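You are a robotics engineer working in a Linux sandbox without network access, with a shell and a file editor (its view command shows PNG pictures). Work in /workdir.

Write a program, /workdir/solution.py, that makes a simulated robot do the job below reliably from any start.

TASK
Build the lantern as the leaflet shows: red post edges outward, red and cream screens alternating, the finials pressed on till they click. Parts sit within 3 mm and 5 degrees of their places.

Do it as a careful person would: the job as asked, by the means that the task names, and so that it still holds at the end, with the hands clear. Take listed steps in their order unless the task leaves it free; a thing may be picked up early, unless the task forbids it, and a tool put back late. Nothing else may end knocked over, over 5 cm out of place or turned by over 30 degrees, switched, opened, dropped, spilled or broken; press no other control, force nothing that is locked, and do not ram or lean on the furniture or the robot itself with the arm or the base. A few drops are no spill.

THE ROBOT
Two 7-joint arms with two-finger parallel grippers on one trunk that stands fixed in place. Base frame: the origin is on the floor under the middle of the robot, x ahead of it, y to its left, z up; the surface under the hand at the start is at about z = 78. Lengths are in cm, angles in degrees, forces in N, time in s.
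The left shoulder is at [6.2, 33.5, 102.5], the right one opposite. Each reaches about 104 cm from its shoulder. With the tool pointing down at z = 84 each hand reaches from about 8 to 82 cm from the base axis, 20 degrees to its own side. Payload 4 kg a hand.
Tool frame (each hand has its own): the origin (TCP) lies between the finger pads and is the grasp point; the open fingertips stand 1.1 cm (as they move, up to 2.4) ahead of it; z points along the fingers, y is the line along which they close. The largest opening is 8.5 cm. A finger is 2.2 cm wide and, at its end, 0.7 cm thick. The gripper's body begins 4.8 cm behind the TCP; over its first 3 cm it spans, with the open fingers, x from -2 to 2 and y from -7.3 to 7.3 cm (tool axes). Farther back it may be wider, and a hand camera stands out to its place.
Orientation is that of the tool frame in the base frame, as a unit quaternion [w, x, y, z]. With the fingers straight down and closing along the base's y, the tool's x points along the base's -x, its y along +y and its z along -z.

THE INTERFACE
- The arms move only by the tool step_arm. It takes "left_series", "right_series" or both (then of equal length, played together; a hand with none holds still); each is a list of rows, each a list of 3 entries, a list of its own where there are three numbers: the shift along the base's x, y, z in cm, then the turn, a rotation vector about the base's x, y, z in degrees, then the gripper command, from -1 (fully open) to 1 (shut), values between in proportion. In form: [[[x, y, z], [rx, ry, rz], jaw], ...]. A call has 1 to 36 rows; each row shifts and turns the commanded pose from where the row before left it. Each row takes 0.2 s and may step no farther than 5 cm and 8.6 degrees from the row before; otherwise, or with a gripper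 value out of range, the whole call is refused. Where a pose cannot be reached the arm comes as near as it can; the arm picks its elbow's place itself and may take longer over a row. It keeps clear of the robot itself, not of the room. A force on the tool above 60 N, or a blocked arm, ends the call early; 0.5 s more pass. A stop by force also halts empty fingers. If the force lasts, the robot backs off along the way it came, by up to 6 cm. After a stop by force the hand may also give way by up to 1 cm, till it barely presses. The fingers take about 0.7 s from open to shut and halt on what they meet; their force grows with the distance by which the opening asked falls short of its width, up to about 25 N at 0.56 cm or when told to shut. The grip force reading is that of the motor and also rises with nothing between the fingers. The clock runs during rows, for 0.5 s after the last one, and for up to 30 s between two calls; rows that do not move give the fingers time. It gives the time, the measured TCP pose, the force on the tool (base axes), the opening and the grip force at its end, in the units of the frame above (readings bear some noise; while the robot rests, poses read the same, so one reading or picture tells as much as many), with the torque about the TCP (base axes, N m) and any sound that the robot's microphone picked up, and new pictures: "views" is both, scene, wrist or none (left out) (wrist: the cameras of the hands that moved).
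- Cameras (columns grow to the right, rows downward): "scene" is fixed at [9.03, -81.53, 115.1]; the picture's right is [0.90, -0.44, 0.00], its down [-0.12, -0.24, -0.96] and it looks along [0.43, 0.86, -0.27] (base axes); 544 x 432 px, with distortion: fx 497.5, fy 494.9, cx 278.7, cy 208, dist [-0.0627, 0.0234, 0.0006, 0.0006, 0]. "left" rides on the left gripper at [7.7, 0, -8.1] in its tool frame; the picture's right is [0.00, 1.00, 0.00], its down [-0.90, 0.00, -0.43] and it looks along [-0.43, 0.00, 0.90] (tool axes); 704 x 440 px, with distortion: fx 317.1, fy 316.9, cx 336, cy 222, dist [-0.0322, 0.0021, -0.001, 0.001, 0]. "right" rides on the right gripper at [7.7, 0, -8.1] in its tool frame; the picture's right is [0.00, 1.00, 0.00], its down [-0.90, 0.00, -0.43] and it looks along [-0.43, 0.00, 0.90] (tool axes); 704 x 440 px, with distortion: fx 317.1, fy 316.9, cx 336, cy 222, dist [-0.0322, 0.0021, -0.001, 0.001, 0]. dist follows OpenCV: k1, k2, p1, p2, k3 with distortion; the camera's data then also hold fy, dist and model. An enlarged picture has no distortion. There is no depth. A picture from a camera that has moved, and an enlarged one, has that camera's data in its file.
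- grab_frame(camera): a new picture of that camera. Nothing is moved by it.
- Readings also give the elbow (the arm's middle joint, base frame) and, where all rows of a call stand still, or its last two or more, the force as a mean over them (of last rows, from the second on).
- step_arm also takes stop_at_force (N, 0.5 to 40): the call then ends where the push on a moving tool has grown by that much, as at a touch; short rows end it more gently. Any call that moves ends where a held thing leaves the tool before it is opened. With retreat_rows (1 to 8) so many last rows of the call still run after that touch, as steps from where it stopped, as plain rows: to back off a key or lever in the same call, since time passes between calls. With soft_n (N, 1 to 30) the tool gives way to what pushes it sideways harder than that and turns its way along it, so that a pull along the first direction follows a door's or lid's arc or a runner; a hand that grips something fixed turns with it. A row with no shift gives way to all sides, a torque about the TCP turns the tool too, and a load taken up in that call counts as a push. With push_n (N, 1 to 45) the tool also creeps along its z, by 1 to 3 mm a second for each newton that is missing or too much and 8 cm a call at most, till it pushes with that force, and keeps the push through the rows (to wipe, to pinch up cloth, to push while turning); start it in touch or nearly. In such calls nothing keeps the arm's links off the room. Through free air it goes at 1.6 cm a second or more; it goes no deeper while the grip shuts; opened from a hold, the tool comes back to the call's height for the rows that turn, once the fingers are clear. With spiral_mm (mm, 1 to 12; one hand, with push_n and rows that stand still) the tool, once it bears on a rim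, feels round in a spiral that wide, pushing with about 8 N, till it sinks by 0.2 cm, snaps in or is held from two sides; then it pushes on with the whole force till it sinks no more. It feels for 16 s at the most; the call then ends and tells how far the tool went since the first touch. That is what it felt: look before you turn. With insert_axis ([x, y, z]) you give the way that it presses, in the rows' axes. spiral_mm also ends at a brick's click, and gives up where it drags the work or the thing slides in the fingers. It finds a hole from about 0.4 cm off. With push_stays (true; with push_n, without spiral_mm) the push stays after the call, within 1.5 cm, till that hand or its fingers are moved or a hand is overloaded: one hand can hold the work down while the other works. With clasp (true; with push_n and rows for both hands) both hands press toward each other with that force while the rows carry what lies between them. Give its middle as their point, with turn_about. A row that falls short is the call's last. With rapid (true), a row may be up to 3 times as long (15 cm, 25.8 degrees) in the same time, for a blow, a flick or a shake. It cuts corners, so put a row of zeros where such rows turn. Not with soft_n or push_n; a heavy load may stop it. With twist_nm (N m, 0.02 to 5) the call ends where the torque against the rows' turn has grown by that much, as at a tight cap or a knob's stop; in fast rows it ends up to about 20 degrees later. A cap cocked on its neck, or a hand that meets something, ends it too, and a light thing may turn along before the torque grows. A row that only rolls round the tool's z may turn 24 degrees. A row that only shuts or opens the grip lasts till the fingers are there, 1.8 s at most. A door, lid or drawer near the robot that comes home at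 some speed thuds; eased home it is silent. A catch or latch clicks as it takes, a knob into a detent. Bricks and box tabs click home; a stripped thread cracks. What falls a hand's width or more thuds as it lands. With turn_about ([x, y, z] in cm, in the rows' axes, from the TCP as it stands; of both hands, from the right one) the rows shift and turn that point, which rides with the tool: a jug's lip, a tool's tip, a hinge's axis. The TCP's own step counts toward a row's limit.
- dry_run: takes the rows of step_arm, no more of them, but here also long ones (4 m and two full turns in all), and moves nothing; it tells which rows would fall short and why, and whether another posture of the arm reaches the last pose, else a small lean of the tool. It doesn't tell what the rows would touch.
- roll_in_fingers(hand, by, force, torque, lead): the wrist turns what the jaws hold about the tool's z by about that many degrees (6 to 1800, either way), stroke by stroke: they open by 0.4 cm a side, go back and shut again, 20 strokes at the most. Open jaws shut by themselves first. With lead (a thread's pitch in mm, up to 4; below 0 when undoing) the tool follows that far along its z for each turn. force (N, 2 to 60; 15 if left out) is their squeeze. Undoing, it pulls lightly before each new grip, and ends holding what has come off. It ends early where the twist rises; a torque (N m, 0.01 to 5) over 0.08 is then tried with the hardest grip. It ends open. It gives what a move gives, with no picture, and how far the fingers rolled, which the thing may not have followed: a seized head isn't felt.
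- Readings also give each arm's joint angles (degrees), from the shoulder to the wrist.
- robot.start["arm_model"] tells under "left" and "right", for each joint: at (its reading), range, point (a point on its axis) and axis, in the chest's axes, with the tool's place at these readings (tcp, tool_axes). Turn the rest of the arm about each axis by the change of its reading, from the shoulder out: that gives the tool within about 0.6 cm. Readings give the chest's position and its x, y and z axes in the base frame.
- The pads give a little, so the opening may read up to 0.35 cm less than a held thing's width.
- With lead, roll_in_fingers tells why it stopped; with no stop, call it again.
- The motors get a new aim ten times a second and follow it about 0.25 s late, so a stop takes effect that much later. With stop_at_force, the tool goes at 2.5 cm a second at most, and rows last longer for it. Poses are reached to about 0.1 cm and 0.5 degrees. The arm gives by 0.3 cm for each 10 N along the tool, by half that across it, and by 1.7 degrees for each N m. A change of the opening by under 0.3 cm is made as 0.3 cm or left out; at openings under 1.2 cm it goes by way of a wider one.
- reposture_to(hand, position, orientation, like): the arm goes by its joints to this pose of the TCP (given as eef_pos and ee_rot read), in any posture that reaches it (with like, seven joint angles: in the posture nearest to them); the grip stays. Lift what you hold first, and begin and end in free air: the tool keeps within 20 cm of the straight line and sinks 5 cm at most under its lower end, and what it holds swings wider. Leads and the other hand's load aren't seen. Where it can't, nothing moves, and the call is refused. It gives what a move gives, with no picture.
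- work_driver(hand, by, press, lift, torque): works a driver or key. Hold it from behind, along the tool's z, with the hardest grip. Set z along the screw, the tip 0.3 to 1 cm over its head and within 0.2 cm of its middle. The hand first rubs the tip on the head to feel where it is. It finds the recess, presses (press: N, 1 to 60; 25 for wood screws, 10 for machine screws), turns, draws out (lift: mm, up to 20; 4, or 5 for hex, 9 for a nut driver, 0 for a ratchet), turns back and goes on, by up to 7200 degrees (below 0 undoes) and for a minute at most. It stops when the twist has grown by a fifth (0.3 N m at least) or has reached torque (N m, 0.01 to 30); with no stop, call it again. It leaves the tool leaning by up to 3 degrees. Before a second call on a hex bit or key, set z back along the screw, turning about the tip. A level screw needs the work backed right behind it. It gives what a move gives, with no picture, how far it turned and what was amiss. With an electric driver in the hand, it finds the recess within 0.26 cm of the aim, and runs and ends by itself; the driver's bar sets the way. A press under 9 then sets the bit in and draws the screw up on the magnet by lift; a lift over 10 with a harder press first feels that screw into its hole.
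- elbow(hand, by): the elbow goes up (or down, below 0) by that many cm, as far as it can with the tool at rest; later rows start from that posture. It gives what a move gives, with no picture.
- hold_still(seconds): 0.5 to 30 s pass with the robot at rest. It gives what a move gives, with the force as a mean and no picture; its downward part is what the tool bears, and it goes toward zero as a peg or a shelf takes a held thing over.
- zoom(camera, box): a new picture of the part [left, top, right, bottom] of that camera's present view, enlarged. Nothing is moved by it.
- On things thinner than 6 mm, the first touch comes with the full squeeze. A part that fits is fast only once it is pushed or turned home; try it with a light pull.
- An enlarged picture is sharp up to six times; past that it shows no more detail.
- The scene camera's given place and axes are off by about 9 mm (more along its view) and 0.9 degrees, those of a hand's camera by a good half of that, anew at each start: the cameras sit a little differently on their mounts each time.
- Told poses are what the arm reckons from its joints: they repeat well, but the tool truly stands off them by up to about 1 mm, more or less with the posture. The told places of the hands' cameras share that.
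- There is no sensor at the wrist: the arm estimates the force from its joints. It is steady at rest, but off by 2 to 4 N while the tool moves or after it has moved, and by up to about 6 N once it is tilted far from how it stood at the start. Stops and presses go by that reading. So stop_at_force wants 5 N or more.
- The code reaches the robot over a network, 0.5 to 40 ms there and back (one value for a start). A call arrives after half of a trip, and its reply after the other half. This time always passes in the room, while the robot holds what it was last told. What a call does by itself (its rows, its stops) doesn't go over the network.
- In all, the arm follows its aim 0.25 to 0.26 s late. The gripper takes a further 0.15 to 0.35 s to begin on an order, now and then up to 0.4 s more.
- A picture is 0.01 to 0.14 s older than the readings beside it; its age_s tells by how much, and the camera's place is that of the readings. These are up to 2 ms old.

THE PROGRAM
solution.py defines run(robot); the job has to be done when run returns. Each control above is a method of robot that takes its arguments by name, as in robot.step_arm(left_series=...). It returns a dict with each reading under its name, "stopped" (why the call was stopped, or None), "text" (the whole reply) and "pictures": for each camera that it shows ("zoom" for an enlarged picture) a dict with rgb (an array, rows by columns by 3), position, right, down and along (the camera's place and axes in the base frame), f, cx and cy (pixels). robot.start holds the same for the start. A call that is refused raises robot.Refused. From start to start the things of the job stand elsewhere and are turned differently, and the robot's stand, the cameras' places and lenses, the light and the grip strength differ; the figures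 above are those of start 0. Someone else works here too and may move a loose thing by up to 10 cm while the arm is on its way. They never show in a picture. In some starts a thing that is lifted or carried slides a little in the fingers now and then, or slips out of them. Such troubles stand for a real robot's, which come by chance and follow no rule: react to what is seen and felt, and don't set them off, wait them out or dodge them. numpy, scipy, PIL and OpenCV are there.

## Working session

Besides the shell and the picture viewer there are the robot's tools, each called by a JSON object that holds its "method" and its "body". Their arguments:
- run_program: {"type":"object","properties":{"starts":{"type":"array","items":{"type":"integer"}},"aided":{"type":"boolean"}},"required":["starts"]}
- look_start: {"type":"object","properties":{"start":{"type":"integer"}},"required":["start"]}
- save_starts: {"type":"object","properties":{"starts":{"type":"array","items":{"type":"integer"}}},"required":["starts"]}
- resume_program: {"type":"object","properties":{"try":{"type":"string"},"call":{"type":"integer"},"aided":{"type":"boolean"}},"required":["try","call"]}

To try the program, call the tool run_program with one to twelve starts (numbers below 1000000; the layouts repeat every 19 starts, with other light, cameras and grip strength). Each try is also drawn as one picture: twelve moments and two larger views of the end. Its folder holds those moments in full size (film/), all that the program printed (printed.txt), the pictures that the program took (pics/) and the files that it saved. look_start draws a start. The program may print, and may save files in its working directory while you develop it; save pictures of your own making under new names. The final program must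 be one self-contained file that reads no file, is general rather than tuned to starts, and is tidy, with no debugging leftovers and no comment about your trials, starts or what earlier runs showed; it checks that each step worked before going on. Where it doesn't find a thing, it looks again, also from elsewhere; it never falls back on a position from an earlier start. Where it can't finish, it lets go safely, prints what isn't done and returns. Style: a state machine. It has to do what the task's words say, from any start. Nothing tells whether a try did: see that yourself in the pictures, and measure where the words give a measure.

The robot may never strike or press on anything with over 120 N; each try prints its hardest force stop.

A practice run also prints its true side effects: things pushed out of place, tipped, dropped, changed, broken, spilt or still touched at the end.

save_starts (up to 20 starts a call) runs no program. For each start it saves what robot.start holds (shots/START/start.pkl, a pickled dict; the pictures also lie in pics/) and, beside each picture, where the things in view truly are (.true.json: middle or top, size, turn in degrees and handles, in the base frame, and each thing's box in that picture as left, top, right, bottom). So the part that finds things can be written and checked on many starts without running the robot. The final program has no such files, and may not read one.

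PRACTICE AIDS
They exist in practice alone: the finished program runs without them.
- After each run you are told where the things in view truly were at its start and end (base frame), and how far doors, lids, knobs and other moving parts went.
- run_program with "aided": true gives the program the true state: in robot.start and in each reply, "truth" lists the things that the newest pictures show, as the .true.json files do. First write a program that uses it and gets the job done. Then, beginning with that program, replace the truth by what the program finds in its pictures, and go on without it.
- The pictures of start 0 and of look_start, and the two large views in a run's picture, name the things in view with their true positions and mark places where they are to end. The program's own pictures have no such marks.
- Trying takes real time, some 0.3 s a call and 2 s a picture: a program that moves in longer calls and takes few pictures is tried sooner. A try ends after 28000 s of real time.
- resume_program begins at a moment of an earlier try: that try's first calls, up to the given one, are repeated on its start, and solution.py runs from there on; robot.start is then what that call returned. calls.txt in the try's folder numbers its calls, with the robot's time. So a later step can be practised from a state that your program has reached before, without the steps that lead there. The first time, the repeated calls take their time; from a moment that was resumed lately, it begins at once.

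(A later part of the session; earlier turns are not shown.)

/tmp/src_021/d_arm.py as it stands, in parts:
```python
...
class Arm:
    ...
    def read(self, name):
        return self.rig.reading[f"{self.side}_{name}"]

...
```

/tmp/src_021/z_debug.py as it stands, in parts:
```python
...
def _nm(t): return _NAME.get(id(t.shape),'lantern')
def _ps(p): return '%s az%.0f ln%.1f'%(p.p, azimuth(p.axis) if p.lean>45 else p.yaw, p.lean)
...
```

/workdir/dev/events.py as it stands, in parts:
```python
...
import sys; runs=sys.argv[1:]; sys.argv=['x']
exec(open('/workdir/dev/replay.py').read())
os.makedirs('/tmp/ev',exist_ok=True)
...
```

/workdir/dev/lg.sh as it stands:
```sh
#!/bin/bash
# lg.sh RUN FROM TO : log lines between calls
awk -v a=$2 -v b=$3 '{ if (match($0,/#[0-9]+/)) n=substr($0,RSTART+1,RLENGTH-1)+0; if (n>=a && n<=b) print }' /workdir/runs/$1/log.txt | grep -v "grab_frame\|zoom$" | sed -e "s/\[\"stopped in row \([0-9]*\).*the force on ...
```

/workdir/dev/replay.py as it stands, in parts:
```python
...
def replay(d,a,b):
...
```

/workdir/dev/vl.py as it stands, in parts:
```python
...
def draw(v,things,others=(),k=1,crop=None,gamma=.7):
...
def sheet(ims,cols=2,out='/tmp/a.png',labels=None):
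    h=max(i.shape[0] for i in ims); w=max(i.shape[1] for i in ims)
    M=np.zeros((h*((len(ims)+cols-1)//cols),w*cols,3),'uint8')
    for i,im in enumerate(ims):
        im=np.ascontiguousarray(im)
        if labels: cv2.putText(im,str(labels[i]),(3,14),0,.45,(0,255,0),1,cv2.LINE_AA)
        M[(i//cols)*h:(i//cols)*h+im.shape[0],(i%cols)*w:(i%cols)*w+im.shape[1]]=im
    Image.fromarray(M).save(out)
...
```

```bash
cd /workdir && dev/lg.sh 021_start22 450 500 190 | grep -v " step "; grep -c MISS runs/021_start22/log.txt; grep "MISS\|SETBACK" runs/021_start22/log.txt | tail -12 | cut -c1-100; grep -n "def hand_balls" -A32 src/b_shapes.py; grep -n "def fingers_shape" -B8 -A22 src/b_shapes.py
```

```text
      lower [] h 1.77 foot [0.05 0.03]
      lower [] h 0.38 foot [-0.03 -0.03]
      refit_base [0.62, 0.62] (True, 'BASE [50.61 -1.63 80.7 ] az26 ln0.0 ERR[0.01 0.17 0.05] tyaw-94.0 ttilt0')
== CHECK #454 t693 real1056 finial@180 
      is_seated [0.85] ('finial', True_)
== NEXT #455 t693 real1057 finial@180 
== CHOOSE #455 t693 real1057 finial@60 
== TAKE #455 t693 real1057 finial@60 FINIAL [29.34 24.73 78.  ] az0 ln0.2 ERR[-28.46  23.03 -15.86] tyaw117.0 ttilt0 tool [29.96 24.72 80.95] fingers [-0.42  0.   -0.91] cost 1.0 direct True
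  #457 t698 repo l 0  [49.72, 0.22, 110.48] F [-1.5, 0.4, -1.6] o 2.69 
      confirm [0.78] FINIAL [29.22 24.83 78.03] az-0 ln0.2 ERR[-28.59  23.13 -15.83] tyaw117.0 ttilt0 moved [-0.12  0.1   0.03]
== CARRY #465 t711 real1080 finial@60 
== ALIGN #467 t714 real1087 finial@60 
      see_load [0.9] ('FINIAL [51.02  6.27 96.26] az26 ln0.3 ERR[-6.79  4.57  2.39] tyaw117.0 ttilt0', 'fall 0.00', 'slid', ([-0.2 , -0.01,  0.05]), ([ 0.01,  0.  , -0.01]))
      refit_base [0.54, 0.5] (True, 'BASE [50.51 -1.85 80.7 ] az25 ln0.0 ERR[-0.09 -0.05  0.05] tyaw-94.0 ttilt0')
      pinned [0.8] [0. 0. 0.]
     TRUE SLIDE 0.00
== INSERT #469 t714 real1092 finial@60 
      lower [] h 1.84 foot [0. 0.]
      lower [] h 1.14 foot [ 0.07 -0.01]
      withdraw [] MISS 1 sunk 0.00 falls {float64(0.14): float64(0.01)}
== CARRY #473 t723 real1108 finial@60 
== ALIGN #475 t724 real1109 finial@60 
      see_load [0.71] ('FINIAL [50.98  6.04 96.17] az25 ln0.3 ERR[-6.82  4.33  2.31] tyaw117.0 ttilt0', 'fall 0.14', 'slid', ([-0.28, -0.01,  0.23]), ([ 0.,  0., -0.]))
      refit_base [0.59, 0.51] (True, 'BASE [50.46 -1.91 80.7 ] az26 ln0.0 ERR[-0.14 -0.11  0.05] tyaw-94.0 ttilt0')
      pinned [0.79] [0.07 0.03 0.  ]
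     TRUE SLIDE 0.00
== INSERT #477 t724 real1115 finial@60 
      lower [] h 1.77 foot [0.01 0.03]
      lower [] h 1.00 foot [0.05 0.01]
      withdraw [] MISS 2 sunk 0.14 falls {float64(0.14): float64(0.0)}
== CARRY #481 t732 real1129 finial@60 
== ALIGN #483 t733 real1130 finial@60 
      see_load [0.68] ('FINIAL [51.08  6.11 96.31] az25 ln0.4 ERR[-6.72  4.51  2.44] tyaw117.0 ttilt0', 'fall 0.14', 'slid', ([-0.28,  0.01,  0.24]), ([-0.  ,  0.  , -0.01]))
      refit_base [0.53, 0.59] (True, 'BASE [50.5  -1.92 80.7 ] az26 ln0.0 ERR[-0.1  -0.12  0.05] tyaw-94.0 ttilt0')
      pinned [0.77] [0.06 0.03 0.  ]
     TRUE SLIDE 0.00
== INSERT #485 t733 real1135 finial@60 
      lower [] h 1.83 foot [0.05 0.1 ]
      lower [] h 1.01 foot [0.08 0.07]
      withdraw [] MISS 3 sunk 0.14 falls {float64(0.15): float64(0.0)}
== CARRY #489 t742 real1149 finial@60 
== ALIGN #491 t743 real1151 finial@60 
      see_load [0.67] ('FINIAL [51.08  6.09 96.27] az25 ln0.2 ERR[-6.72  4.49  2.4 ] tyaw117.0 ttilt0', 'fall 0.15', 'slid', ([-0.31,  0.  ,  0.27]), ([ 0.  ,  0.  , -0.01]))
      refit_base [0.52, 0.54] (True, 'BASE [50.4  -1.91 80.7 ] az26 ln0.0 ERR[-0.2  -0.11  0.05] tyaw-94.0 ttilt0')
      pinned [0.81] [ 0.13 -0.02  0.  ]
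     TRUE SLIDE 0.00
== INSERT #495 t743 real1157 finial@60 
      lower [] h 1.77 foot [ 0.21 -0.11]
      lower [] h 0.99 foot [ 0.24 -0.12]
      withdraw [] MISS 4 sunk 0.15 falls {float64(0.14): float64(0.0)}
== CARRY #499 t752 real1172 finial@60 
19
      withdraw [] MISS 13 sunk 0.14 falls {np.float64(0.15): np.float64(0.0)}
      withdraw [] MISS 14 sunk 0.15 falls {np.float64(0.13): np.float64(0.0)}
      withdraw [] MISS 15 sunk 0.13 falls {np.float64(0.14): np.float64(0.0)}
      withdraw [] MISS 16 sunk 0.14 falls {np.float64(0.14): np.float64(0.0)}
      withdraw [] MISS 17 sunk 0.14 falls {np.float64(0.17): np.float64(0.0)}
      withdraw [] MISS 18 sunk 0.17 falls {np.float64(0.15): np.float64(0.0)}
!! SETBACK the finial does not go in
!! SETBACK the finial does not go in
!! SETBACK the finial does not go in
!! SETBACK the finial does not go in
!! SETBACK the finial does not go in
!! SETBACK the finial does not go in
138:def hand_balls(opening):
139-    """The hand as balls (x, y, z, radius) in the tool frame; the pads' corners are sharp."""
140-    tip, inner, balls = fingertip(opening), opening / 2, []
141-    knuckle = vec(6.0, -6.2 - 2.5 * opening / OPEN)
142-    for sign in (1, -1):
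143-        balls += [(x, sign * (inner + y), tip - z, 0) for x in np.linspace(-1.1, 1.1, 7)
144-                  for y in (0, 0.33, 0.65) for z in (0, 0.6, 1.3, 2.4, 3.8) if z == 0 or y != 0.33]
145-        balls += [(x, sign * (inner + 1.25), tip - z, 0) for x in (-0.75, 0, 0.75) for z in (0.65, 1.5, 3)]
146-        balls += [(x, sign * y, z, 1.0) for x in (-0.9, 0.9)
147-                  for y, z in np.linspace(vec(inner + 1.4, tip - 4.8), knuckle, 5)]
148-        balls += [(0, sign * y, -6.9, 2.1) for y in (1, 3)] + [(5.2, sign * 2.6, -14.5, 2.8)]
149-    balls += [(0, 0, -z, 4.6) for z in (12.5, 16, 20, 24, 28, 32)]
150-    balls += [(x, 0, -9.8, 2.2) for x in (-3.2, 0, 3.2)] + [(7.8, 0, -9.4, 2.2), (6, 0, -11.5, 2)]
151-    return np.array(balls)
152-
153-
154-def clearance(balls, poses, obstacles, enough=4.0):
155-    """For each pose, the least gap between the balls and the obstacles or the table."""
156-    centres = np.array([pose @ balls[:, :3] for pose in poses])
157-    radii = np.broadcast_to(balls[:, 3], centres.shape[:2])
158-    gaps = np.minimum(centres[..., 2] - TABLE_Z - radii, enough)
159-    for obstacle in obstacles:
160-        corners = obstacle.corners
161-        beyond = np.maximum(corners.min(0) - centres, centres - corners.max(0)).max(-1)
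162-        near = beyond - radii < gaps
163-        if near.any():
164-            gaps[near] = np.minimum(gaps[near], obstacle.distance(centres[near]) - radii[near])
165-    return gaps.min(1)
166-
167-
117-
118-
119-def fingertip(opening):
120-    """How far the fingertips stand ahead of the TCP."""
121-    return math.sqrt(5.715 ** 2 - (opening / 2 - 0.6) ** 2) - 3.295
122-
123-
124-@functools.lru_cache(maxsize=64)
125:def fingers_shape(opening):
126-    """The two fingers as they block the hand camera's view, in the tool frame."""
127-    shape, tip, inner = Shape(), fingertip(opening), opening / 2
128-    for sign in (1, -1):
129-        for half, y0, y1, z0, z1 in ((1.1, inner, inner + 0.65, tip - 3.8, tip),
130-                                     (0.75, inner, inner + 1.25, tip - 4.2, tip - 0.65),
131-                                     (1.4, inner, inner + 2.6, tip - 8, tip - 3.6),
132-                                     (1.95, inner + 1.6, 7.3, -10, tip - 4.2)):
133-            shape.solid(rectangle(-half, half, *sorted((sign * y0, sign * y1))), z0, z1)
134-    return shape
135-
136-
137-@functools.lru_cache(maxsize=64)
138-def hand_balls(opening):
139-    """The hand as balls (x, y, z, radius) in the tool frame; the pads' corners are sharp."""
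140-    tip, inner, balls = fingertip(opening), opening / 2, []
141-    knuckle = vec(6.0, -6.2 - 2.5 * opening / OPEN)
142-    for sign in (1, -1):
143-        balls += [(x, sign * (inner + y), tip - z, 0) for x in np.linspace(-1.1, 1.1, 7)
144-                  for y in (0, 0.33, 0.65) for z in (0, 0.6, 1.3, 2.4, 3.8) if z == 0 or y != 0.33]
145-        balls += [(x, sign * (inner + 1.25), tip - z, 0) for x in (-0.75, 0, 0.75) for z in (0.65, 1.5, 3)]
146-        balls += [(x, sign * y, z, 1.0) for x in (-0.9, 0.9)
147-                  for y, z in np.linspace(vec(inner + 1.4, tip - 4.8), knuckle, 5)]
```

```bash
cd /workdir && dev/lg.sh 021_start25 0 60 190 | grep -v " step " | head -24;  dev/lg.sh 021_start22 0 60 190 | grep -v " step " | head -18; ls runs/021_start23/pics | head -20; cat dev/mont.py
```

```text
== SURVEY #0 t0 real0  
  #2 t16 repo r 0  [45.06, -30.44, 115.68] F [0.2, 1.3, 0.4] o 8.51 
      spot_tray [0.62] (True, 'SCREEN_TRAY [ 33.89 -33.29  78.  ] az-2 ln0.0 ')
      spot_base [0.45] (False, None)
      spot_tray [0.82] (True, 'POST_TRAY [46.68 19.9  78.  ] az0 ln0.0 ')
      spot_base [0.93] (True, 'BASE [50.22 -6.64 80.7 ] az-29 ln0.0 ERR[0.12 0.26 0.05] tyaw-89.0 ttilt0')
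== CALIBRATE #8 t20 real16  
      spot_tray [0.65] (True, 'SCREEN_TRAY [ 33.89 -34.71  78.  ] az-2 ln0.0 ')
      spot_tray [0.67] (True, 'SCREEN_TRAY [ 33.85 -34.75  78.  ] az-2 ln0.0 ')
      spot_racked [0.4, 0.46, 0.33, 0.41, 0.37, 0.4] []
      calibrate [0.4, 0.46, 0.33, 0.41, 0.37, 0.4] ('mount', ([ 0.35, -0.02, -0.44]), ([ 0.43,  0.65, -0.01]), 'wood', ([145.35, 126.06,  68.61], dtype=float32))
      refit_base [0.35, 0.42] (False, 'BASE [50.22 -6.64 80.7 ] az-29 ln0.0 ERR[0.12 0.26 0.05] tyaw-89.0 ttilt0')
      spot_tray [0.9] (True, 'POST_TRAY [46.52 20.06 78.  ] az0 ln0.0 ')
      spot_tray [0.9] (True, 'POST_TRAY [46.52 20.06 78.  ] az0 ln0.0 ')
      spot_racked [0.78, 0.46, 0.8, 0.52, 0.78, 0.55, 0.81, 0.53] [(None, -90), (None, -90), (None, -90), (None, -88), (None, -89), (None, -89)]
      calibrate [0.78, 0.46, 0.8, 0.52, 0.78, 0.55, 0.81, 0.53] ('mount', ([-0.02, -0.03, -0.78]), ([-0.26,  0.4 , -0.09]), 'wood', ([141.47, 124.83,  74.3 ], dtype=float32))
      refit_base [0.84] (True, 'BASE [50.25 -6.76 80.7 ] az-29 ln0.0 ERR[0.15 0.14 0.05] tyaw-89.0 ttilt0')
      identify [0.87, 0.19, 0.26, 0.12] CANDLE [28.94  5.45 78.  ] az-0 ln0.8 ERR[ 0.04 -0.09  0.05] tyaw-28.0 ttilt0
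      identify [0.4, 0.92, 0.55, 0.48] FINIAL [38.64  6.1  78.9 ] az-178 ln90.1 ERR[ -1.3  -21.04  -0.8 ] tyaw40.0 ttilt90
      identify [0.51, 0.8, 0.42, 0.38] FINIAL [32.61 16.41 79.7 ] az-140 ln90.0 ERR[ -7.03 -11.48  -0.  ] tyaw40.0 ttilt90
      identify [0.47, 0.83, 0.35, 0.38] FINIAL [27.74 27.73 79.7 ] az-44 ln90.1 ERR[-10.08  -0.23  -0.  ] tyaw40.0 ttilt90
      identify [0.81, 0.27, 0.37, 0.21] FINIAL [35.   23.47 78.8 ] az-0 ln0.2 ERR[-3.71 -3.63  0.34] tyaw40.0 ttilt90
      identify [0.47, 0.87, 0.43, 0.4] FINIAL [37.83 28.08 79.7 ] az-50 ln90.1 ERR[-0.07  0.04  0.  ] tyaw40.0 ttilt90
      identify [0.46, 0.82, 0.39, 0.52] FINIAL [39.14 22.23 79.69] az-90 ln89.7 ERR[ 0.44 -6.11 -0.  ] tyaw40.0 ttilt90
== SURVEY #0 t0 real0  
  #2 t16 repo r 0  [44.09, -31.93, 113.64] F [-0.1, 0.9, -1.2] o 8.53 
      spot_tray [0.77] (True, 'SCREEN_TRAY [ 40.12 -28.45  78.  ] az2 ln0.0 ')
      spot_base [0.98] (True, 'BASE [51.57 -0.6  80.7 ] az25 ln0.0 ERR[-0.13  0.3   0.05] tyaw-95.0 ttilt0')
      spot_tray [0.92] (True, 'POST_TRAY [51.6  25.11 78.  ] az-0 ln0.0 ')
== CALIBRATE #8 t20 real17  
      spot_tray [0.88] (True, 'SCREEN_TRAY [ 40.17 -29.22  78.  ] az2 ln0.0 ')
      spot_tray [0.88] (True, 'SCREEN_TRAY [ 40.16 -29.22  78.  ] az2 ln0.0 ')
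      spot_racked [0.8, 0.87, 0.88, 0.8, 0.87, 0.86] [('red', 2), ('cream', 2), ('cream', 2), ('red', 2), ('red', 2), ('cream', 2)]
      calibrate [0.8, 0.87, 0.88, 0.8, 0.87, 0.86] ('mount', ([ 0.51, -0.25, -0.6 ]), ([0.21, 0.3 , 0.21]), 'wood', ([137.81, 118.13,  63.58], dtype=float32))
      refit_base [0.86] (True, 'BASE [51.81 -1.06 80.7 ] az25 ln0.0 ERR[ 0.11 -0.16  0.05] tyaw-95.0 ttilt0')
      spot_tray [0.94] (True, 'POST_TRAY [51.51 24.97 78.  ] az0 ln0.0 ')
      spot_tray [0.94] (True, 'POST_TRAY [51.51 24.97 78.  ] az0 ln0.0 ')
      spot_racked [0.76, 0.41, 0.75, 0.46, 0.78, 0.45, 0.75, 0.43] [(None, -91), (None, -91), (None, -90), (None, -90), (None, -90), (None, -90)]
      calibrate [0.76, 0.41, 0.75, 0.46, 0.78, 0.45, 0.75, 0.43] ('mount', ([-0.1 ,  0.05,  0.61]), ([ 0.24,  0.21, -0.02]), 'wood', ([142.67, 128.26,  75.03], dtype=float32))
      refit_base [0.76] (True, 'BASE [51.77 -0.92 80.7 ] az26 ln0.0 ERR[ 0.07 -0.02  0.05] tyaw-95.0 ttilt0')
      identify [0.85, 0.26, 0.23, 0.19] CANDLE [41.89 21.82 78.81] az0 ln0.0 ERR[-0.01 -0.08  0.06] tyaw146.0 ttilt0
      identify [0.41, 0.8, 0.47, 0.41] FINIAL [37.39 35.4  79.7 ] az-31 ln90.1 ERR[4.65 3.17 0.  ] tyaw-128.0 ttilt90
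000_left.json
000_left.png
000_right.json
000_right.png
000_scene.json
000_scene.png
006_right.json
006_right.png
009_left.json
009_left.png
013_left.json
013_left.png
018_right.json
018_right.png
022_right.json
022_right.png
025_right.json
025_right.png
029_right.json
029_right.png
import sys
from PIL import Image, ImageDraw
import numpy as np
def mont(files,out,cols=2,w=704,gamma=0.7):
    ims=[]
    for f in files:
        im=Image.open(f).convert('RGB')
        if im.size[0]!=w: im=im.resize((w,int(im.size[1]*w/im.size[0])))
        im=Image.fromarray((255*(np.array(im)/255.)**gamma).astype('uint8'))
        ImageDraw.Draw(im).text((3,3),f.split('/')[-1][:-4],fill=(0,255,255)); ims.append(im)
    h=max(i.size[1] for i in ims)
    M=Image.new('RGB',(w*cols,h*((len(ims)+cols-1)//cols)))
    for i,im in enumerate(ims): M.paste(im,((i%cols)*w,(i//cols)*h))
    M.save(out)
if __name__=='__main__':
    a=sys.argv[1:]
    d=a[3]
    mont([(d+'/'+n+('' if n.endswith('.png') else '.png')) if d!='-' else n for n in a[4:]],a[0],int(a[1]),int(a[2]))
```

```bash
cd /workdir && cat > /tmp/v1.py <<'EOF'
import sys; sys.argv=['x']
exec(open('/workdir/dev/replay.py').read())
ims=[];labels=[]
for d,a,b in (('021_start23',0,11),('021_start25',0,8)):
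    job,out=replay(d,a,b)
    for n,t,s,views,others in out:
        print(d,n,_nm(t),round(s,2),_ps(t.pose))
        if s<.7: ims.append(draw(views[0],[t],others)); labels.append('%s #%d %s %.2f'%(d,n,_nm(t),s))
sheet(ims[:4],2,labels=labels)
EOF
rm -f /tmp/a.png; python3 /tmp/v1.py
```

```text
021_start23 5 SCREEN_TRAY 0.8 [ 40.65 -25.68  78.58] az-4 ln0.2
021_start23 5 BASE 0.92 [47.96 -2.52 81.16] az7 ln0.3
021_start23 8 POST_TRAY 0.59 [52.17 24.84 77.64] az-0 ln0.0
021_start23 11 POST_TRAY 0.65 [53.06 25.13 77.77] az-0 ln0.1
021_start25 5 SCREEN_TRAY 0.62 [ 33.89 -33.29  78.2 ] az-2 ln0.1
021_start25 5 BASE 0.45 [51.27 -5.16 80.76] az30 ln0.1
021_start25 8 POST_TRAY 0.82 [46.68 19.9  77.43] az0 ln0.3
021_start25 8 BASE 0.93 [50.22 -6.64 80.65] az31 ln0.0
```

View /tmp/a.png

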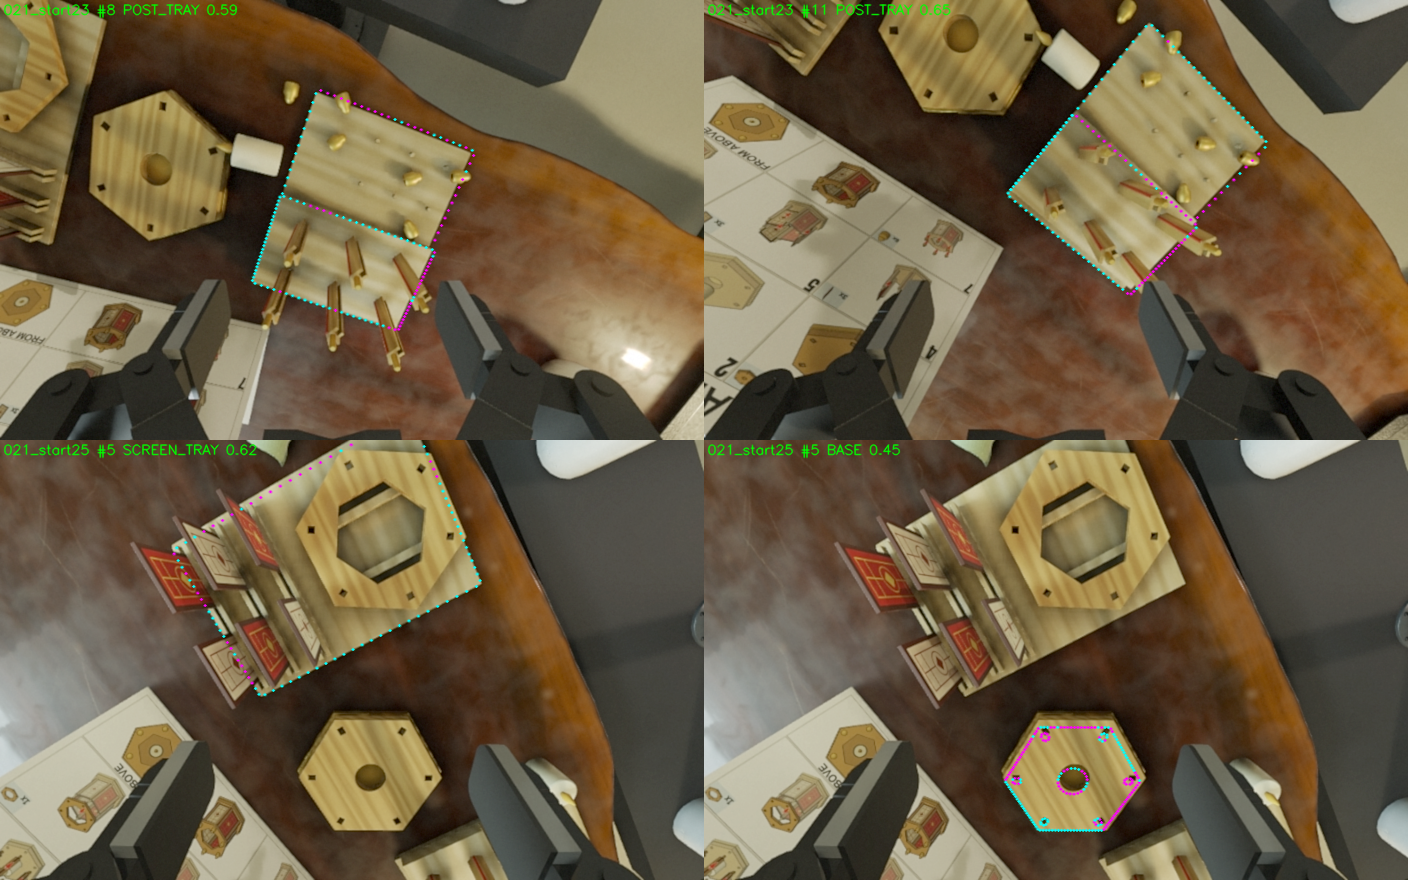

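```bash
cd /workdir && cat > /tmp/v2.py <<'EOF'
import glob,re,numpy as np
np.set_printoptions(precision=2,suppress=True,linewidth=200)
seen={}
for f in sorted(glob.glob('/workdir/runs/*/log.txt')):
    m=re.findall(r"'mount', array\(\[(.*?)\]\), array\(\[(.*?)\]\)",open(f).read())
    s=int(f.split('start')[1].split('/')[0])
    if len(m)>=2: seen[s]=[np.array(eval(a+','+b)) for a,b in m[:2]]
g=np.array([-.43,0,.9]);d=np.array([-.9,0,-.43])
A=np.array([np.r_[v[:3]@g,v[:3]@d,v[1],v[3:]] for s in sorted(seen) for v in seen[s]])
print(len(A),A.std(0),np.abs(A).max(0)); print(np.sort(A[:,0]))
EOF
python3 /tmp/v2.py; ls shots | wc -l; sed -n 1,116p src/b_shapes.py
```

```text
60 [0.53 0.24 0.28 0.31 0.34 0.15] [1.27 0.47 0.8  0.83 0.91 0.4 ]
[-1.27 -1.09 -0.82 -0.76 -0.69 -0.69 -0.68 -0.61 -0.55 -0.53 -0.52 -0.45 -0.4  -0.4  -0.36 -0.35 -0.33 -0.29 -0.29 -0.28 -0.27 -0.26 -0.25 -0.14 -0.14 -0.13 -0.08 -0.05  0.07  0.07  0.08  0.15  0.17
  0.17  0.2   0.24  0.25  0.27  0.3   0.31  0.33  0.33  0.36  0.37  0.42  0.46  0.5   0.57  0.58  0.59  0.59  0.67  0.67  0.71  0.78  0.8   0.8   0.84  0.96  1.  ]
19
# --------------------------------------------------------------------- the kit and the hand

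TABLE_Z = 78.0
BOARD = 0.8                 # thickness of the trays
RACK_TOP = 2.5              # the posts' block, over the table
BASE_HEIGHT = 2.7
WELL_DEPTH = 1.5
SOCKET_RADIUS = 8.0         # the circle of the posts
BAY_RADIUS = SOCKET_RADIUS * math.cos(math.radians(30))
POST_BODY, TENON, PIN = 12.0, 1.5, 2.0
SCREEN_WIDTH, SCREEN_THICK, SCREEN_HEIGHT = 7.0, 0.4, 11.8
RING_THICK, RING_REST = 1.0, 2.0
CANDLE_RADIUS, CANDLE_BODY, CANDLE_HEIGHT = 2.0, 5.7, 8.1
FINIAL_RADIUS, FINIAL_HEIGHT = 0.9, 2.47

RACK_PLACES = [(x, y) for x in (-3.5, 3.5) for y in (-7, 0, 7)]
PEG_PLACES = [(x, y) for x in (-17.5, -11.5) for y in (-1.5, 3.5, 8.5)]
SLOT_ROWS = (12.5, 17.0, 21.5)
SLOT_PLACES = [(x, y) for x in SLOT_ROWS for y in (-5.2, 5.2)]
POST_BOARD = rectangle(-20.5, 6.5, -11, 11)
SCREEN_BOARD = rectangle(-9, 24, -11, 11)


def make_base():
    """Origin in the middle of its top, x toward a socket."""
    shape = Shape().loop(polygon(9.7), 0).solid(polygon(9.7), -BASE_HEIGHT, 0)
    shape.solid(polygon(10.2), -BASE_HEIGHT, -1.8).loop(polygon(2.12, 24), 0)
    for k in range(6):
        shape.loop(placed(rectangle(-0.55, 0.55, -0.45, 0.45), 60 * k, (SOCKET_RADIUS, 0)), 0)
    return shape


def make_ring():
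    """Origin in the middle of its underside, x toward a hole."""
    outer, inner = polygon(9.8), polygon(5.73, 6, 30)
    shape = Shape().loop(outer, RING_THICK).loop(inner, RING_THICK)
    for k in range(6):
        shape.loop(placed(rectangle(-0.45, 0.45, -0.45, 0.45), 60 * k, (SOCKET_RADIUS, 0)), RING_THICK)
        piece = np.array([inner[5], 8.487 * heading(-30)[:2], outer[0], 8.487 * heading(30)[:2], inner[0]])
        shape.solid(placed(piece, 60 * k), 0, RING_THICK)
    return shape


def make_pin():
    """The brass pin on a post, in the post's frame."""
    top = POST_BODY + PIN
    shape = Shape().turned([(POST_BODY + 0.3, 0.345), (top - 0.25, 0.345), (top, 0.225)])
    return shape.loop(polygon(0.225, 12), top).solid(polygon(0.34, 8), POST_BODY, top - 0.2)


def make_post():
    """Origin at its shoulder, x toward the red edge, z toward the pin."""
    half = np.array([[0.007, 1.188], [-0.283, 1.02], [0.007, 0.518],
                     [-0.452, 0.253], [-0.742, 0.755], [-0.98, 0.618]])
    section = np.vstack([[[0.693, 0]], half, [[-0.624, 0]], half[::-1] * [1, -1]])
    shape = Shape().loop(section, POST_BODY).loop(section, 0)
    shape.uprights(section[[1, 2, 5, 6, 8, 9, 12, 13]], 0, POST_BODY)
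    shape.uprights([[0.79, 0], [0.575, 0.205], [0.575, -0.205]], 0.2, POST_BODY - 0.2)
    shape.solid(section[[0, 1, 6, 8, 13]], 0, POST_BODY)
    return shape.block(rectangle(-0.5, 0.5, -0.4, 0.4), -TENON, 0).add(make_pin(), Pose())


def make_screen():
    """Origin in the middle of its foot, x square to its faces."""
    plan = rectangle(-SCREEN_THICK / 2, SCREEN_THICK / 2, -SCREEN_WIDTH / 2, SCREEN_WIDTH / 2)
    shape = Shape().block(plan, 0, SCREEN_HEIGHT)
    panel = rectangle(-SCREEN_WIDTH / 2 + 0.6, SCREEN_WIDTH / 2 - 0.6, 0.6, SCREEN_HEIGHT - 0.6)
    for x in (-SCREEN_THICK / 2, SCREEN_THICK / 2):
        corners = np.column_stack([np.full(4, x), panel])
        shape.edges += list(zip(corners, np.roll(corners, -1, 0)))
    return shape


def make_flame():
    shape = Shape().turned([(6.2, 0.45), (6.5, 0.5), (CANDLE_HEIGHT, 0.08)])
    return shape.solid(polygon(0.42), CANDLE_BODY, 6.8).solid(polygon(0.08), 6.8, CANDLE_HEIGHT)


def make_candle():
    shape = Shape().turned([(0, CANDLE_RADIUS), (CANDLE_BODY, CANDLE_RADIUS)])
    return shape.solid(polygon(CANDLE_RADIUS, 12), 0, CANDLE_BODY).add(make_flame(), Pose())


def make_finial():
    shape = Shape().turned([(0, 0.78), (0.2, FINIAL_RADIUS), (1.33, FINIAL_RADIUS), (1.72, 0.61),
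                            (2.04, 0.6), (FINIAL_HEIGHT, 0.17)])
    return shape.solid(polygon(0.88, 12), 0.1, 1.4).solid(polygon(0.58, 8), 1.4, 2.3)


def make_post_tray():
    """Origin on the table amid the posts, x away from the finials' pegs."""
    shape = Shape().loop(POST_BOARD, BOARD).solid(POST_BOARD, 0, BOARD)
    block = rectangle(-6.5, 6.5, -11, 11)
    shape.loop(block, RACK_TOP).solid(block, 0, RACK_TOP)
    for place in PEG_PLACES:
        shape.solid(polygon(0.3) + place, 0, BOARD + 0.9)
    return shape


def make_screen_tray():
    """Origin on the table under the ring's place, x toward the screens."""
    shape = Shape().loop(SCREEN_BOARD, BOARD).solid(SCREEN_BOARD, 0, BOARD)
    for y in (-4, 4):
        shape.solid(rectangle(-8, 8, y - 0.6, y + 0.6), 0, RING_REST)
    for x in SLOT_ROWS:
        shape.solid(rectangle(x - 0.8, x + 0.8, -10, 10), 0, 2.8)
    return shape


BASE, RING, POST, SCREEN = make_base(), make_ring(), make_post(), make_screen()
CANDLE, FLAME, FINIAL, POST_PIN = make_candle(), make_flame(), make_finial(), make_pin()
POST_TRAY, SCREEN_TRAY = make_post_tray(), make_screen_tray()

HAND = Shape().solid(rectangle(-5, 10, -8, 8), -36, 3)
UNKNOWN = Shape().solid(rectangle(0, 120, -90, 90), 0, 24)      # what may stand on a table not yet seen
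OPEN = 8.5
```

```bash
cd /workdir && cat > /tmp/v3.py <<'EOF'
import sys; sys.argv=['x']
exec(open('/workdir/dev/replay.py').read())
d='021_start22'; ims=[];labels=[]
for a,b in ((455,469),(473,477),(523,528)):
    job,out=replay(d,a,b)
    for n,t,s,views,others in out:
        print(n,_nm(t),round(s,2),_ps(t.pose))
        if _nm(t) in('FINIAL','POST_PIN') and len(ims)<6 and (a<460 or _nm(t)=='FINIAL'): ims.append(draw(views[-1],[t],others)); labels.append('#%d %s %.2f'%(n,_nm(t),s))
sheet(ims[:6],2,labels=labels)
EOF
rm -f /tmp/a.png; python3 /tmp/v3.py; dev/lg.sh 021_start22 455 470 190 | grep " step "; dev/lg.sh 021_start22 620 700 170 | grep -v " step " | grep -v "TRUE\|refit" | head -50
```

```text
461 FINIAL 0.78 [29.22 24.83 78.03] az-0 ln0.2
469 FINIAL 0.9 [51.    6.26 96.26] az26 ln0.3
469 lantern 0.54 [50.51 -1.85 80.78] az25 ln0.0
469 lantern 0.5 [50.39 -1.92 80.75] az26 ln0.0
469 POST_PIN 0.8 [51.15  6.13 80.7 ] az85 ln0.0
477 FINIAL 0.71 [50.96  6.03 96.17] az25 ln0.3
477 lantern 0.59 [50.46 -1.91 80.76] az26 ln0.0
477 lantern 0.51 [50.4  -1.93 80.74] az26 ln0.0
477 POST_PIN 0.79 [51.15  6.09 80.69] az86 ln0.0
DIVERGED at 528 grab_frame vs zoom
  #456 t695 step l 6  [49.75, 0.22, 110.46] F [-3.4, -0.5, -4.1] o 2.69 
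  #459 t703 step l 20  [32.97, 24.7, 87.23] F [0.7, 0.1, 0.3] o 2.69 
  #462 t705 step l 6  [31.0, 24.8, 83.47] F [-0.2, -0.2, -0.3] o 2.69 
  #463 t707 step l 7 f8.0 [29.8, 24.76, 80.93] F [-0.7, -0.2, 0.5] o 2.69 
  #464 t708 step l 1  [29.9, 24.83, 80.95] F [-1.3, -0.7, 0.7] o 1.77 
  #465 t711 step l 6 f25 [29.88, 24.82, 83.94] F [-1.6, -0.3, -2.5] o 1.77 
  #467 t714 step l 15  [51.74, 6.63, 99.17] F [-1.7, 0.1, -1.4] o 1.77 
  #470 t718 step l 2  [51.88, 6.51, 99.16] F [-1.4, 0.6, -1.0] o 1.77 
      lower [] h 1.74 foot [-0.24  0.05]
      lower [] h 0.96 foot [-0.2  -0.04]
!! SETBACK the finial does not go in
== RECOVER #623 t900 real1492 finial@60 
== CARRY #623 t900 real1492 finial@60 
== ALIGN #625 t903 real1496 finial@60 
      see_load [0.78] ('FINIAL [51.44  6.19 96.3 ] az-125 ln0.1 ERR[-6.36  4.59  2.44] tyaw117.0 ttilt0', 'fall 0.12', 'slid', ([-0.27,  0.01,  0.2 ]), ([ 0.  , -0.  , -0
      pinned [0.93] [0.05 0.08 0.  ]
== INSERT #628 t903 real1501 finial@60 
      lower [] h 1.82 foot [ 0.22 -0.13]
      lower [] h 1.01 foot [ 0.25 -0.16]
!! SETBACK the finial does not go in
== RECOVER #632 t912 real1512 finial@60 
== CARRY #632 t912 real1512 finial@60 
== ALIGN #634 t914 real1515 finial@60 
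      see_load [0.84] ('FINIAL [51.3   6.33 96.26] az-80 ln0.3 ERR[-6.5   4.73  2.39] tyaw117.0 ttilt0', 'fall 0.12', 'slid', ([-0.28,  0.  ,  0.22]), ([ 0.02,  0.  , -0.
      pinned [0.86] [-0.01  0.1   0.  ]
== INSERT #636 t914 real1519 finial@60 
      lower [] h 1.76 foot [-0.07  0.49]
      lower [] h 1.02 foot [0.   0.44]
!! SETBACK the finial does not go in
== RECOVER #640 t923 real1529 finial@60 
== CARRY #640 t923 real1529 finial@60 
== ALIGN #642 t924 real1530 finial@60 
      see_load [0.75] ('FINIAL [50.99  6.41 96.23] az-79 ln0.2 ERR[-6.81  4.81  2.37] tyaw117.0 ttilt0', 'fall 0.13', 'slid', ([-0.28,  0.01,  0.23]), ([ 0.02, -0.  , -0.
      pinned [0.86] [0.   0.11 0.  ]
== INSERT #645 t924 real1542 finial@60 
      lower [] h 1.80 foot [-0.25 -0.11]
      lower [] h 0.97 foot [-0.18 -0.14]
!! SETBACK the finial does not go in
== RECOVER #649 t936 real1552 finial@60 
== CARRY #649 t936 real1552 finial@60 
== ALIGN #651 t938 real1555 finial@60 
      see_load [0.82] ('FINIAL [51.05  6.28 96.33] az-124 ln0.2 ERR[-6.75  4.68  2.46] tyaw117.0 ttilt0', 'fall 0.10', 'slid', ([-0.24,  0.01,  0.18]), ([ 0.01,  0.  , -0
      pinned [0.92] [0.07 0.07 0.  ]
== INSERT #653 t938 real1559 finial@60 
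      lower [] h 1.80 foot [0.36 0.12]
      lower [] h 1.02 foot [0.44 0.11]
!! SETBACK the finial does not go in
== RECOVER #657 t947 real1569 finial@60 
== CARRY #657 t947 real1569 finial@60 
== ALIGN #659 t949 real1571 finial@60 
      see_load [0.83] ('FINIAL [51.29  6.28 96.3 ] az-170 ln0.2 ERR[-6.5   4.69  2.44] tyaw117.0 ttilt0', 'fall 0.13', 'slid', ([-0.24,  0.01,  0.2 ]), ([ 0.02,  0.  , -0
      pinned [0.94] [ 0.14 -0.    0.  ]
== INSERT #662 t949 real1575 finial@60 
      lower [] h 1.76 foot [-0.22  0.22]
      lower [] h 0.97 foot [-0.15  0.2 ]
!! SETBACK the finial does not go in
== RECOVER #666 t956 real1585 finial@60 
== CARRY #666 t956 real1585 finial@60 
```

View /tmp/a.png

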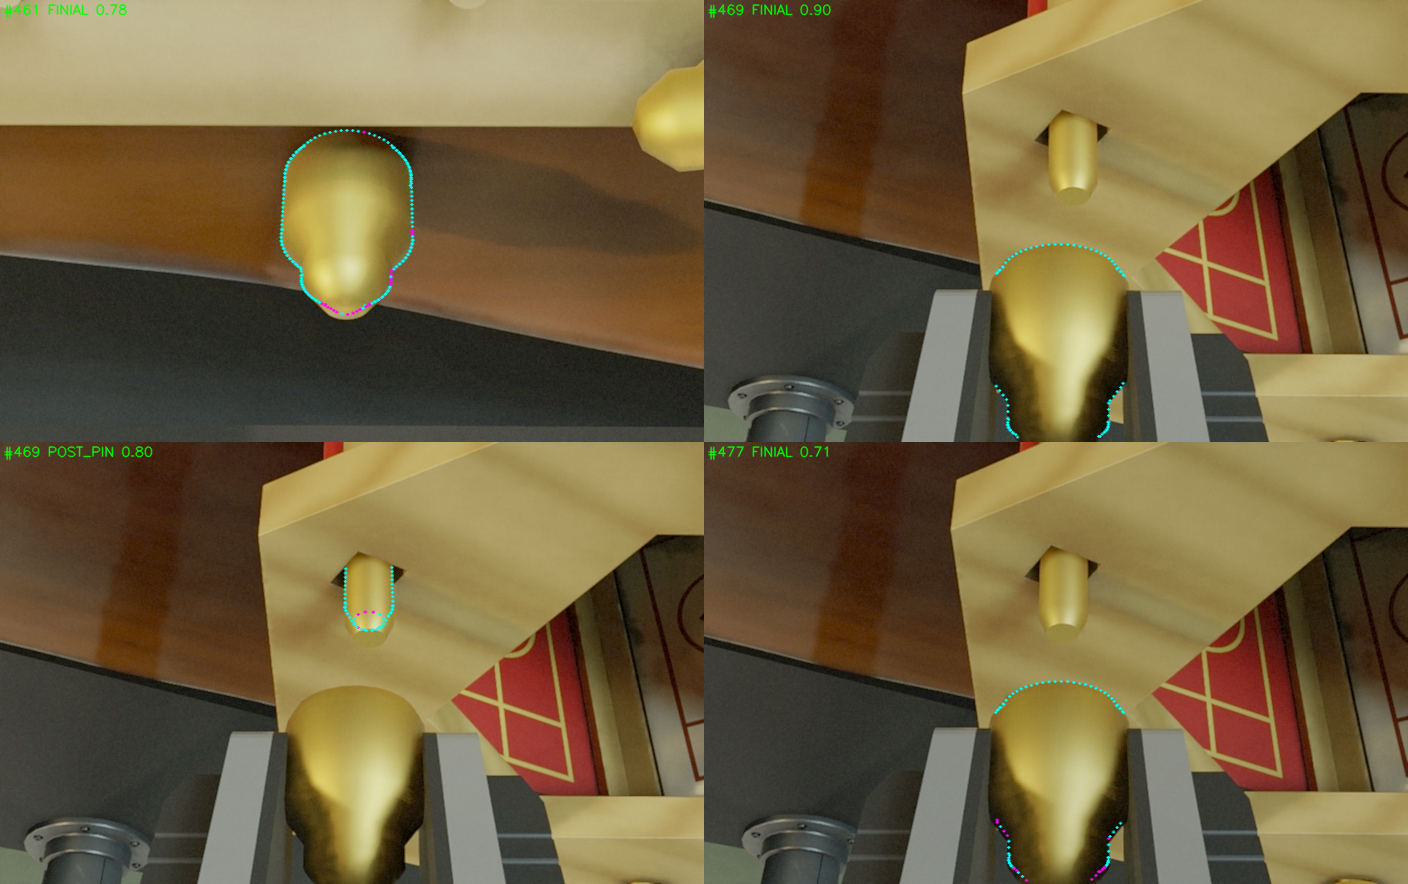

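```bash
cd /workdir && dev/lg.sh 021_start22 666 690 170 | grep -v "TRUE" | head -40; dev/lg.sh 021_start22 466 625 170 | grep "pinned\|lower.*h [01].[01]\|see_load\|refit" | sed -e 's/ERR.*fall/fall/' -e 's/, (\[[-0-9. ,]*\]))$//' | awk '{printf "%s", $0; if ($1=="lower") print ""}' | sed -e 's/  */ /g' -e 's/refit_base//g; s/see_load//; s/True, .BASE//g; s/ln0.0 ERR/E/g; s/tyaw-94.0 ttilt0//g' | cut -c1-260 | head -20
```

```text
  #666 t956 step l 3 f30 [50.37, 6.21, 98.68] F [0.2, 0.7, -1.4] o 1.77 
!! SETBACK the finial does not go in
== RECOVER #666 t956 real1585 finial@60 
== CARRY #666 t956 real1585 finial@60 
  #668 t964 step l 36  [50.89, 6.87, 102.32] F [-1.3, 0.3, -0.8] o 1.77 
  #669 t966 step l 10  [50.97, 7.02, 99.3] F [-0.8, -0.9, 0.2] o 1.77 
== ALIGN #669 t966 real1597 finial@60 
      see_load [0.85] ('FINIAL [51.37  6.2  96.3 ] az116 ln0.2 ERR[-6.43  4.6   2.43] tyaw117.0 ttilt0', 'fall 0.10', 'slid', ([-0.25, -0.  ,  0.18]), ([ 0.03,  0.  , -0.
      refit_base [0.55, 0.56] (True, 'BASE [50.67 -2.   80.7 ] az25 ln0.0 ERR[ 0.07 -0.2   0.05] tyaw-94.0 ttilt0')
      pinned [0.61] [-0.01  0.03  0.  ]
== INSERT #671 t966 real1601 finial@60 
  #672 t970 step l 2  [51.0, 6.51, 99.31] F [-1.8, -0.7, -0.1] o 1.77 
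  #673 t971 step l 5 f8.0 [51.0, 6.5, 98.51] F [-1.5, -1.1, 1.1] o 1.77 
      lower [] h 1.81 foot [ 0.09 -0.29]
  #674 t974 step l 10 f6.0 [50.99, 6.49, 97.13] F [-1.4, -1.1, 0.0] o 1.77 
      lower [] h 0.43 foot [ 0.08 -0.3 ]
      refit_base [0.53, 0.53] (True, 'BASE [50.73 -2.06 80.7 ] az26 ln0.0 ERR[ 0.13 -0.26  0.05] tyaw-94.0 ttilt0')
  #676 t976 step l 1  [51.0, 6.49, 97.13] F [-1.4, -1.2, 0.4] o 2.86 
  #677 t978 step l 4  [49.72, 9.16, 103.48] F [-1.4, -0.5, -2.3] o 2.86 
== CHECK #677 t978 real1616 finial@60 
      is_seated [0.73] ('finial', True_)
== NEXT #678 t978 real1617 finial@60 
== CHOOSE #678 t978 real1617 finial@120 
== TAKE #678 t978 real1617 finial@120 FINIAL [32.38 18.85 79.7 ] az100 ln90.1 ERR[-25.63  18.47 -15.4 ] tyaw117.0 ttilt0 tool [32.25 19.59 81.36] fingers [ 0. -0. -1.] co
  #680 t980 step l 9  [32.21, 19.58, 88.33] F [1.3, -0.3, 0.8] o 2.86 
      confirm [0.86] FINIAL [32.4  18.76 79.7 ] az100 ln90.0 ERR[-25.6   18.38 -15.4 ] tyaw117.0 ttilt0 moved [ 0.03 -0.09  0.  ]
  #683 t982 step l 6  [32.28, 19.52, 84.15] F [0.2, 1.5, 1.2] o 2.86 
  #684 t984 step l 7 f8.0 [32.26, 19.52, 81.4] F [0.0, 0.9, 0.9] o 2.86 
  #685 t985 step l 1  [32.26, 19.52, 81.4] F [0.0, 0.8, 0.9] o 1.73 
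  #686 t987 step l 6 f25 [32.24, 19.51, 84.39] F [-2.1, 0.4, -3.2] o 1.73 
== RELAY #686 t987 real1626 finial@120 
  #688 t997 step l 33  [45.49, 40.15, 83.57] F [-1.1, 1.2, 1.5] o 1.73 
  #689 t999 step l 8 f8.0 [45.5, 40.17, 80.54] F [-1.3, 0.9, 4.1] o 1.73 
  #690 t1000 step l 1  [45.51, 40.16, 80.45] F [-1.0, 0.9, 1.5] o 2.72 
  [0.9] ('FINIAL [51.02 6.27 96.26] az26 ln0.3 fall 0.00', 'slid', ([-0.2 , -0.01, 0.05]), ([ 0.01, 0. , -0.01  [0.54, 0.5] ( [50.51 -1.85 80.7 ] az25 E[-0.09 -0.05 0.05] ') pinned [0.8] [0. 0. 0.] lower [] h 1.14 foot [ 0.07 -0.01]
  [0.71] ('FINIAL [50.98 6.04 96.17] az25 ln0.3 fall 0.14', 'slid', ([-0.28, -0.01, 0.23])  [0.59, 0.51] ( [50.46 -1.91 80.7 ] az26 E[-0.14 -0.11 0.05] ') pinned [0.79] [0.07 0.03 0. ] lower [] h 1.00 foot [0.05 0.01]
  [0.68] ('FINIAL [51.08 6.11 96.31] az25 ln0.4 fall 0.14', 'slid', ([-0.28, 0.01, 0.24]), ([-0. , 0. , -0.0  [0.53, 0.59] ( [50.5 -1.92 80.7 ] az26 E[-0.1 -0.12 0.05] ') pinned [0.77] [0.06 0.03 0. ] lower [] h 1.01 foot [0.08 0.07]
  [0.67] ('FINIAL [51.08 6.09 96.27] az25 ln0.2 fall 0.15', 'slid', ([-0.31, 0. , 0.27]), ([ 0. , 0. , -0.0  [0.52, 0.54] ( [50.4 -1.91 80.7 ] az26 E[-0.2 -0.11 0.05] ') pinned [0.81] [ 0.13 -0.02 0. ] see_load [0.67] ('FINIAL [50.91 6.05 96.31] az26 ln0.6 fal
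  [0.76] ('FINIAL [51.16 6.07 96.26] az71 ln0.1 fall 0.14', 'slid', ([-0.27, 0. , 0.24]), ([-0.01, 0. , -0.0  [0.58, 0.65] ( [50.54 -1.9 80.7 ] az25 E[-0.06 -0.1 0.05] ') pinned [0.63] [0.02 0.01 0. ] lower [] h 1.00 foot [ 0.18 -0.07]
  [0.75] ('FINIAL [51.14 6.08 96.3 ] az71 ln0.1 fall 0.14', 'slid', ([-0.24, -0.01, 0.21]), ([-0.01, -0. , 0.  [0.62, 0.57] ( [50.56 -1.92 80.7 ] az25 E[-0.04 -0.12 0.05] ') pinned [0.63] [0.01 0.02 0. ] lower [] h 1.00 foot [0.04 0.18]
  [0.76] ('FINIAL [51.13 6.17 96.26] az70 ln0.4 fall 0.13', 'slid', ([-0.25, -0. , 0.2 ])  [0.66] ( [50.58 -1.91 80.7 ] az25 E[-0.02 -0.11 0.05] ') pinned [0.66] [0.01 0.01 0. ] lower [] h 1.03 foot [-0.1 -0.14]
  [0.72] ('FINIAL [51.15 6.03 96.26] az70 ln0.2 fall 0.15', 'slid', ([-0.31, 0. , 0.27])  [0.61, 0.61] ( [50.57 -1.93 80.7 ] az25 E[-0.03 -0.13 0.05] ') pinned [0.65] [ 0.01 -0.01 0. ] see_load [0.73] ('FINIAL [51.14 6.06 96.35] az70 ln0.3 fall 0.15', 'slid', 
  [0.75] ('FINIAL [51.09 6.01 96.25] az71 ln0.2 fall 0.15', 'slid', ([-0.28, -0.01, 0.25]), ([0. , 0. , 0.01])  [0.63] ( [50.53 -1.91 80.7 ] az25 E[-0.07 -0.11 0.05] ') pinned [0.64] [ 0.01 -0. 0. ] see_load [0.74] ('FINIAL [51.14 6.15 96.28] az116 ln0.2 fall 
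  [0.73] ('FINIAL [51.22 5.96 96.28] az116 ln0.5 fall 0.15', 'slid', ([-0.28, -0.02, 0.24]), ([0.02, 0. , 0. ]  [0.58, 0.59] ( [50.65 -2.03 80.7 ] az25 E[ 0.05 -0.23 0.05] ') pinned [0.63] [-0.02 0.03 0. ] see_load [0.73] ('FINIAL [51.22 5.96 96.36] az115 ln0.
  [0.7] ('FINIAL [51.24 5.94 96.26] az116 ln0.3 fall 0.14', 'slid', ([-0.28, -0.02, 0.24]), ([0.03, 0. , 0. ])  [0.58, 0.56] ( [50.72 -1.98 80.7 ] az26 E[ 0.12 -0.18 0.05] ') pinned [0.67] [-0.01 0.03 0. ] lower [] h 1.00 foot [-0.14 0.21]
  [0.73] ('FINIAL [51.24 6.07 96.28] az116 ln0.6 fall 0.14', 'slid', ([-0.28, -0.01, 0.24]), ([ 0.02, 0. , -0.  [0.61, 0.59] ( [50.66 -1.92 80.7 ] az26 E[ 0.06 -0.12 0.05] ') pinned [0.67] [-0.01 0.01 0. ] lower [] h 1.03 foot [-0.02 -0.26]
  [0.71] ('FINIAL [51.29 5.99 96.23] az116 ln0.2 fall 0.17', 'slid', ([-0.3 , -0. , 0.29]), ([ 0.01, 0. , -0.  [0.57, 0.59] ( [50.68 -1.98 80.7 ] az25 E[ 0.08 -0.18 0.05] ') pinned [0.66] [-0.02 0.04 0. ] see_load [0.75] ('FINIAL [51.17 6.02 96.31] az-169 ln0.
```

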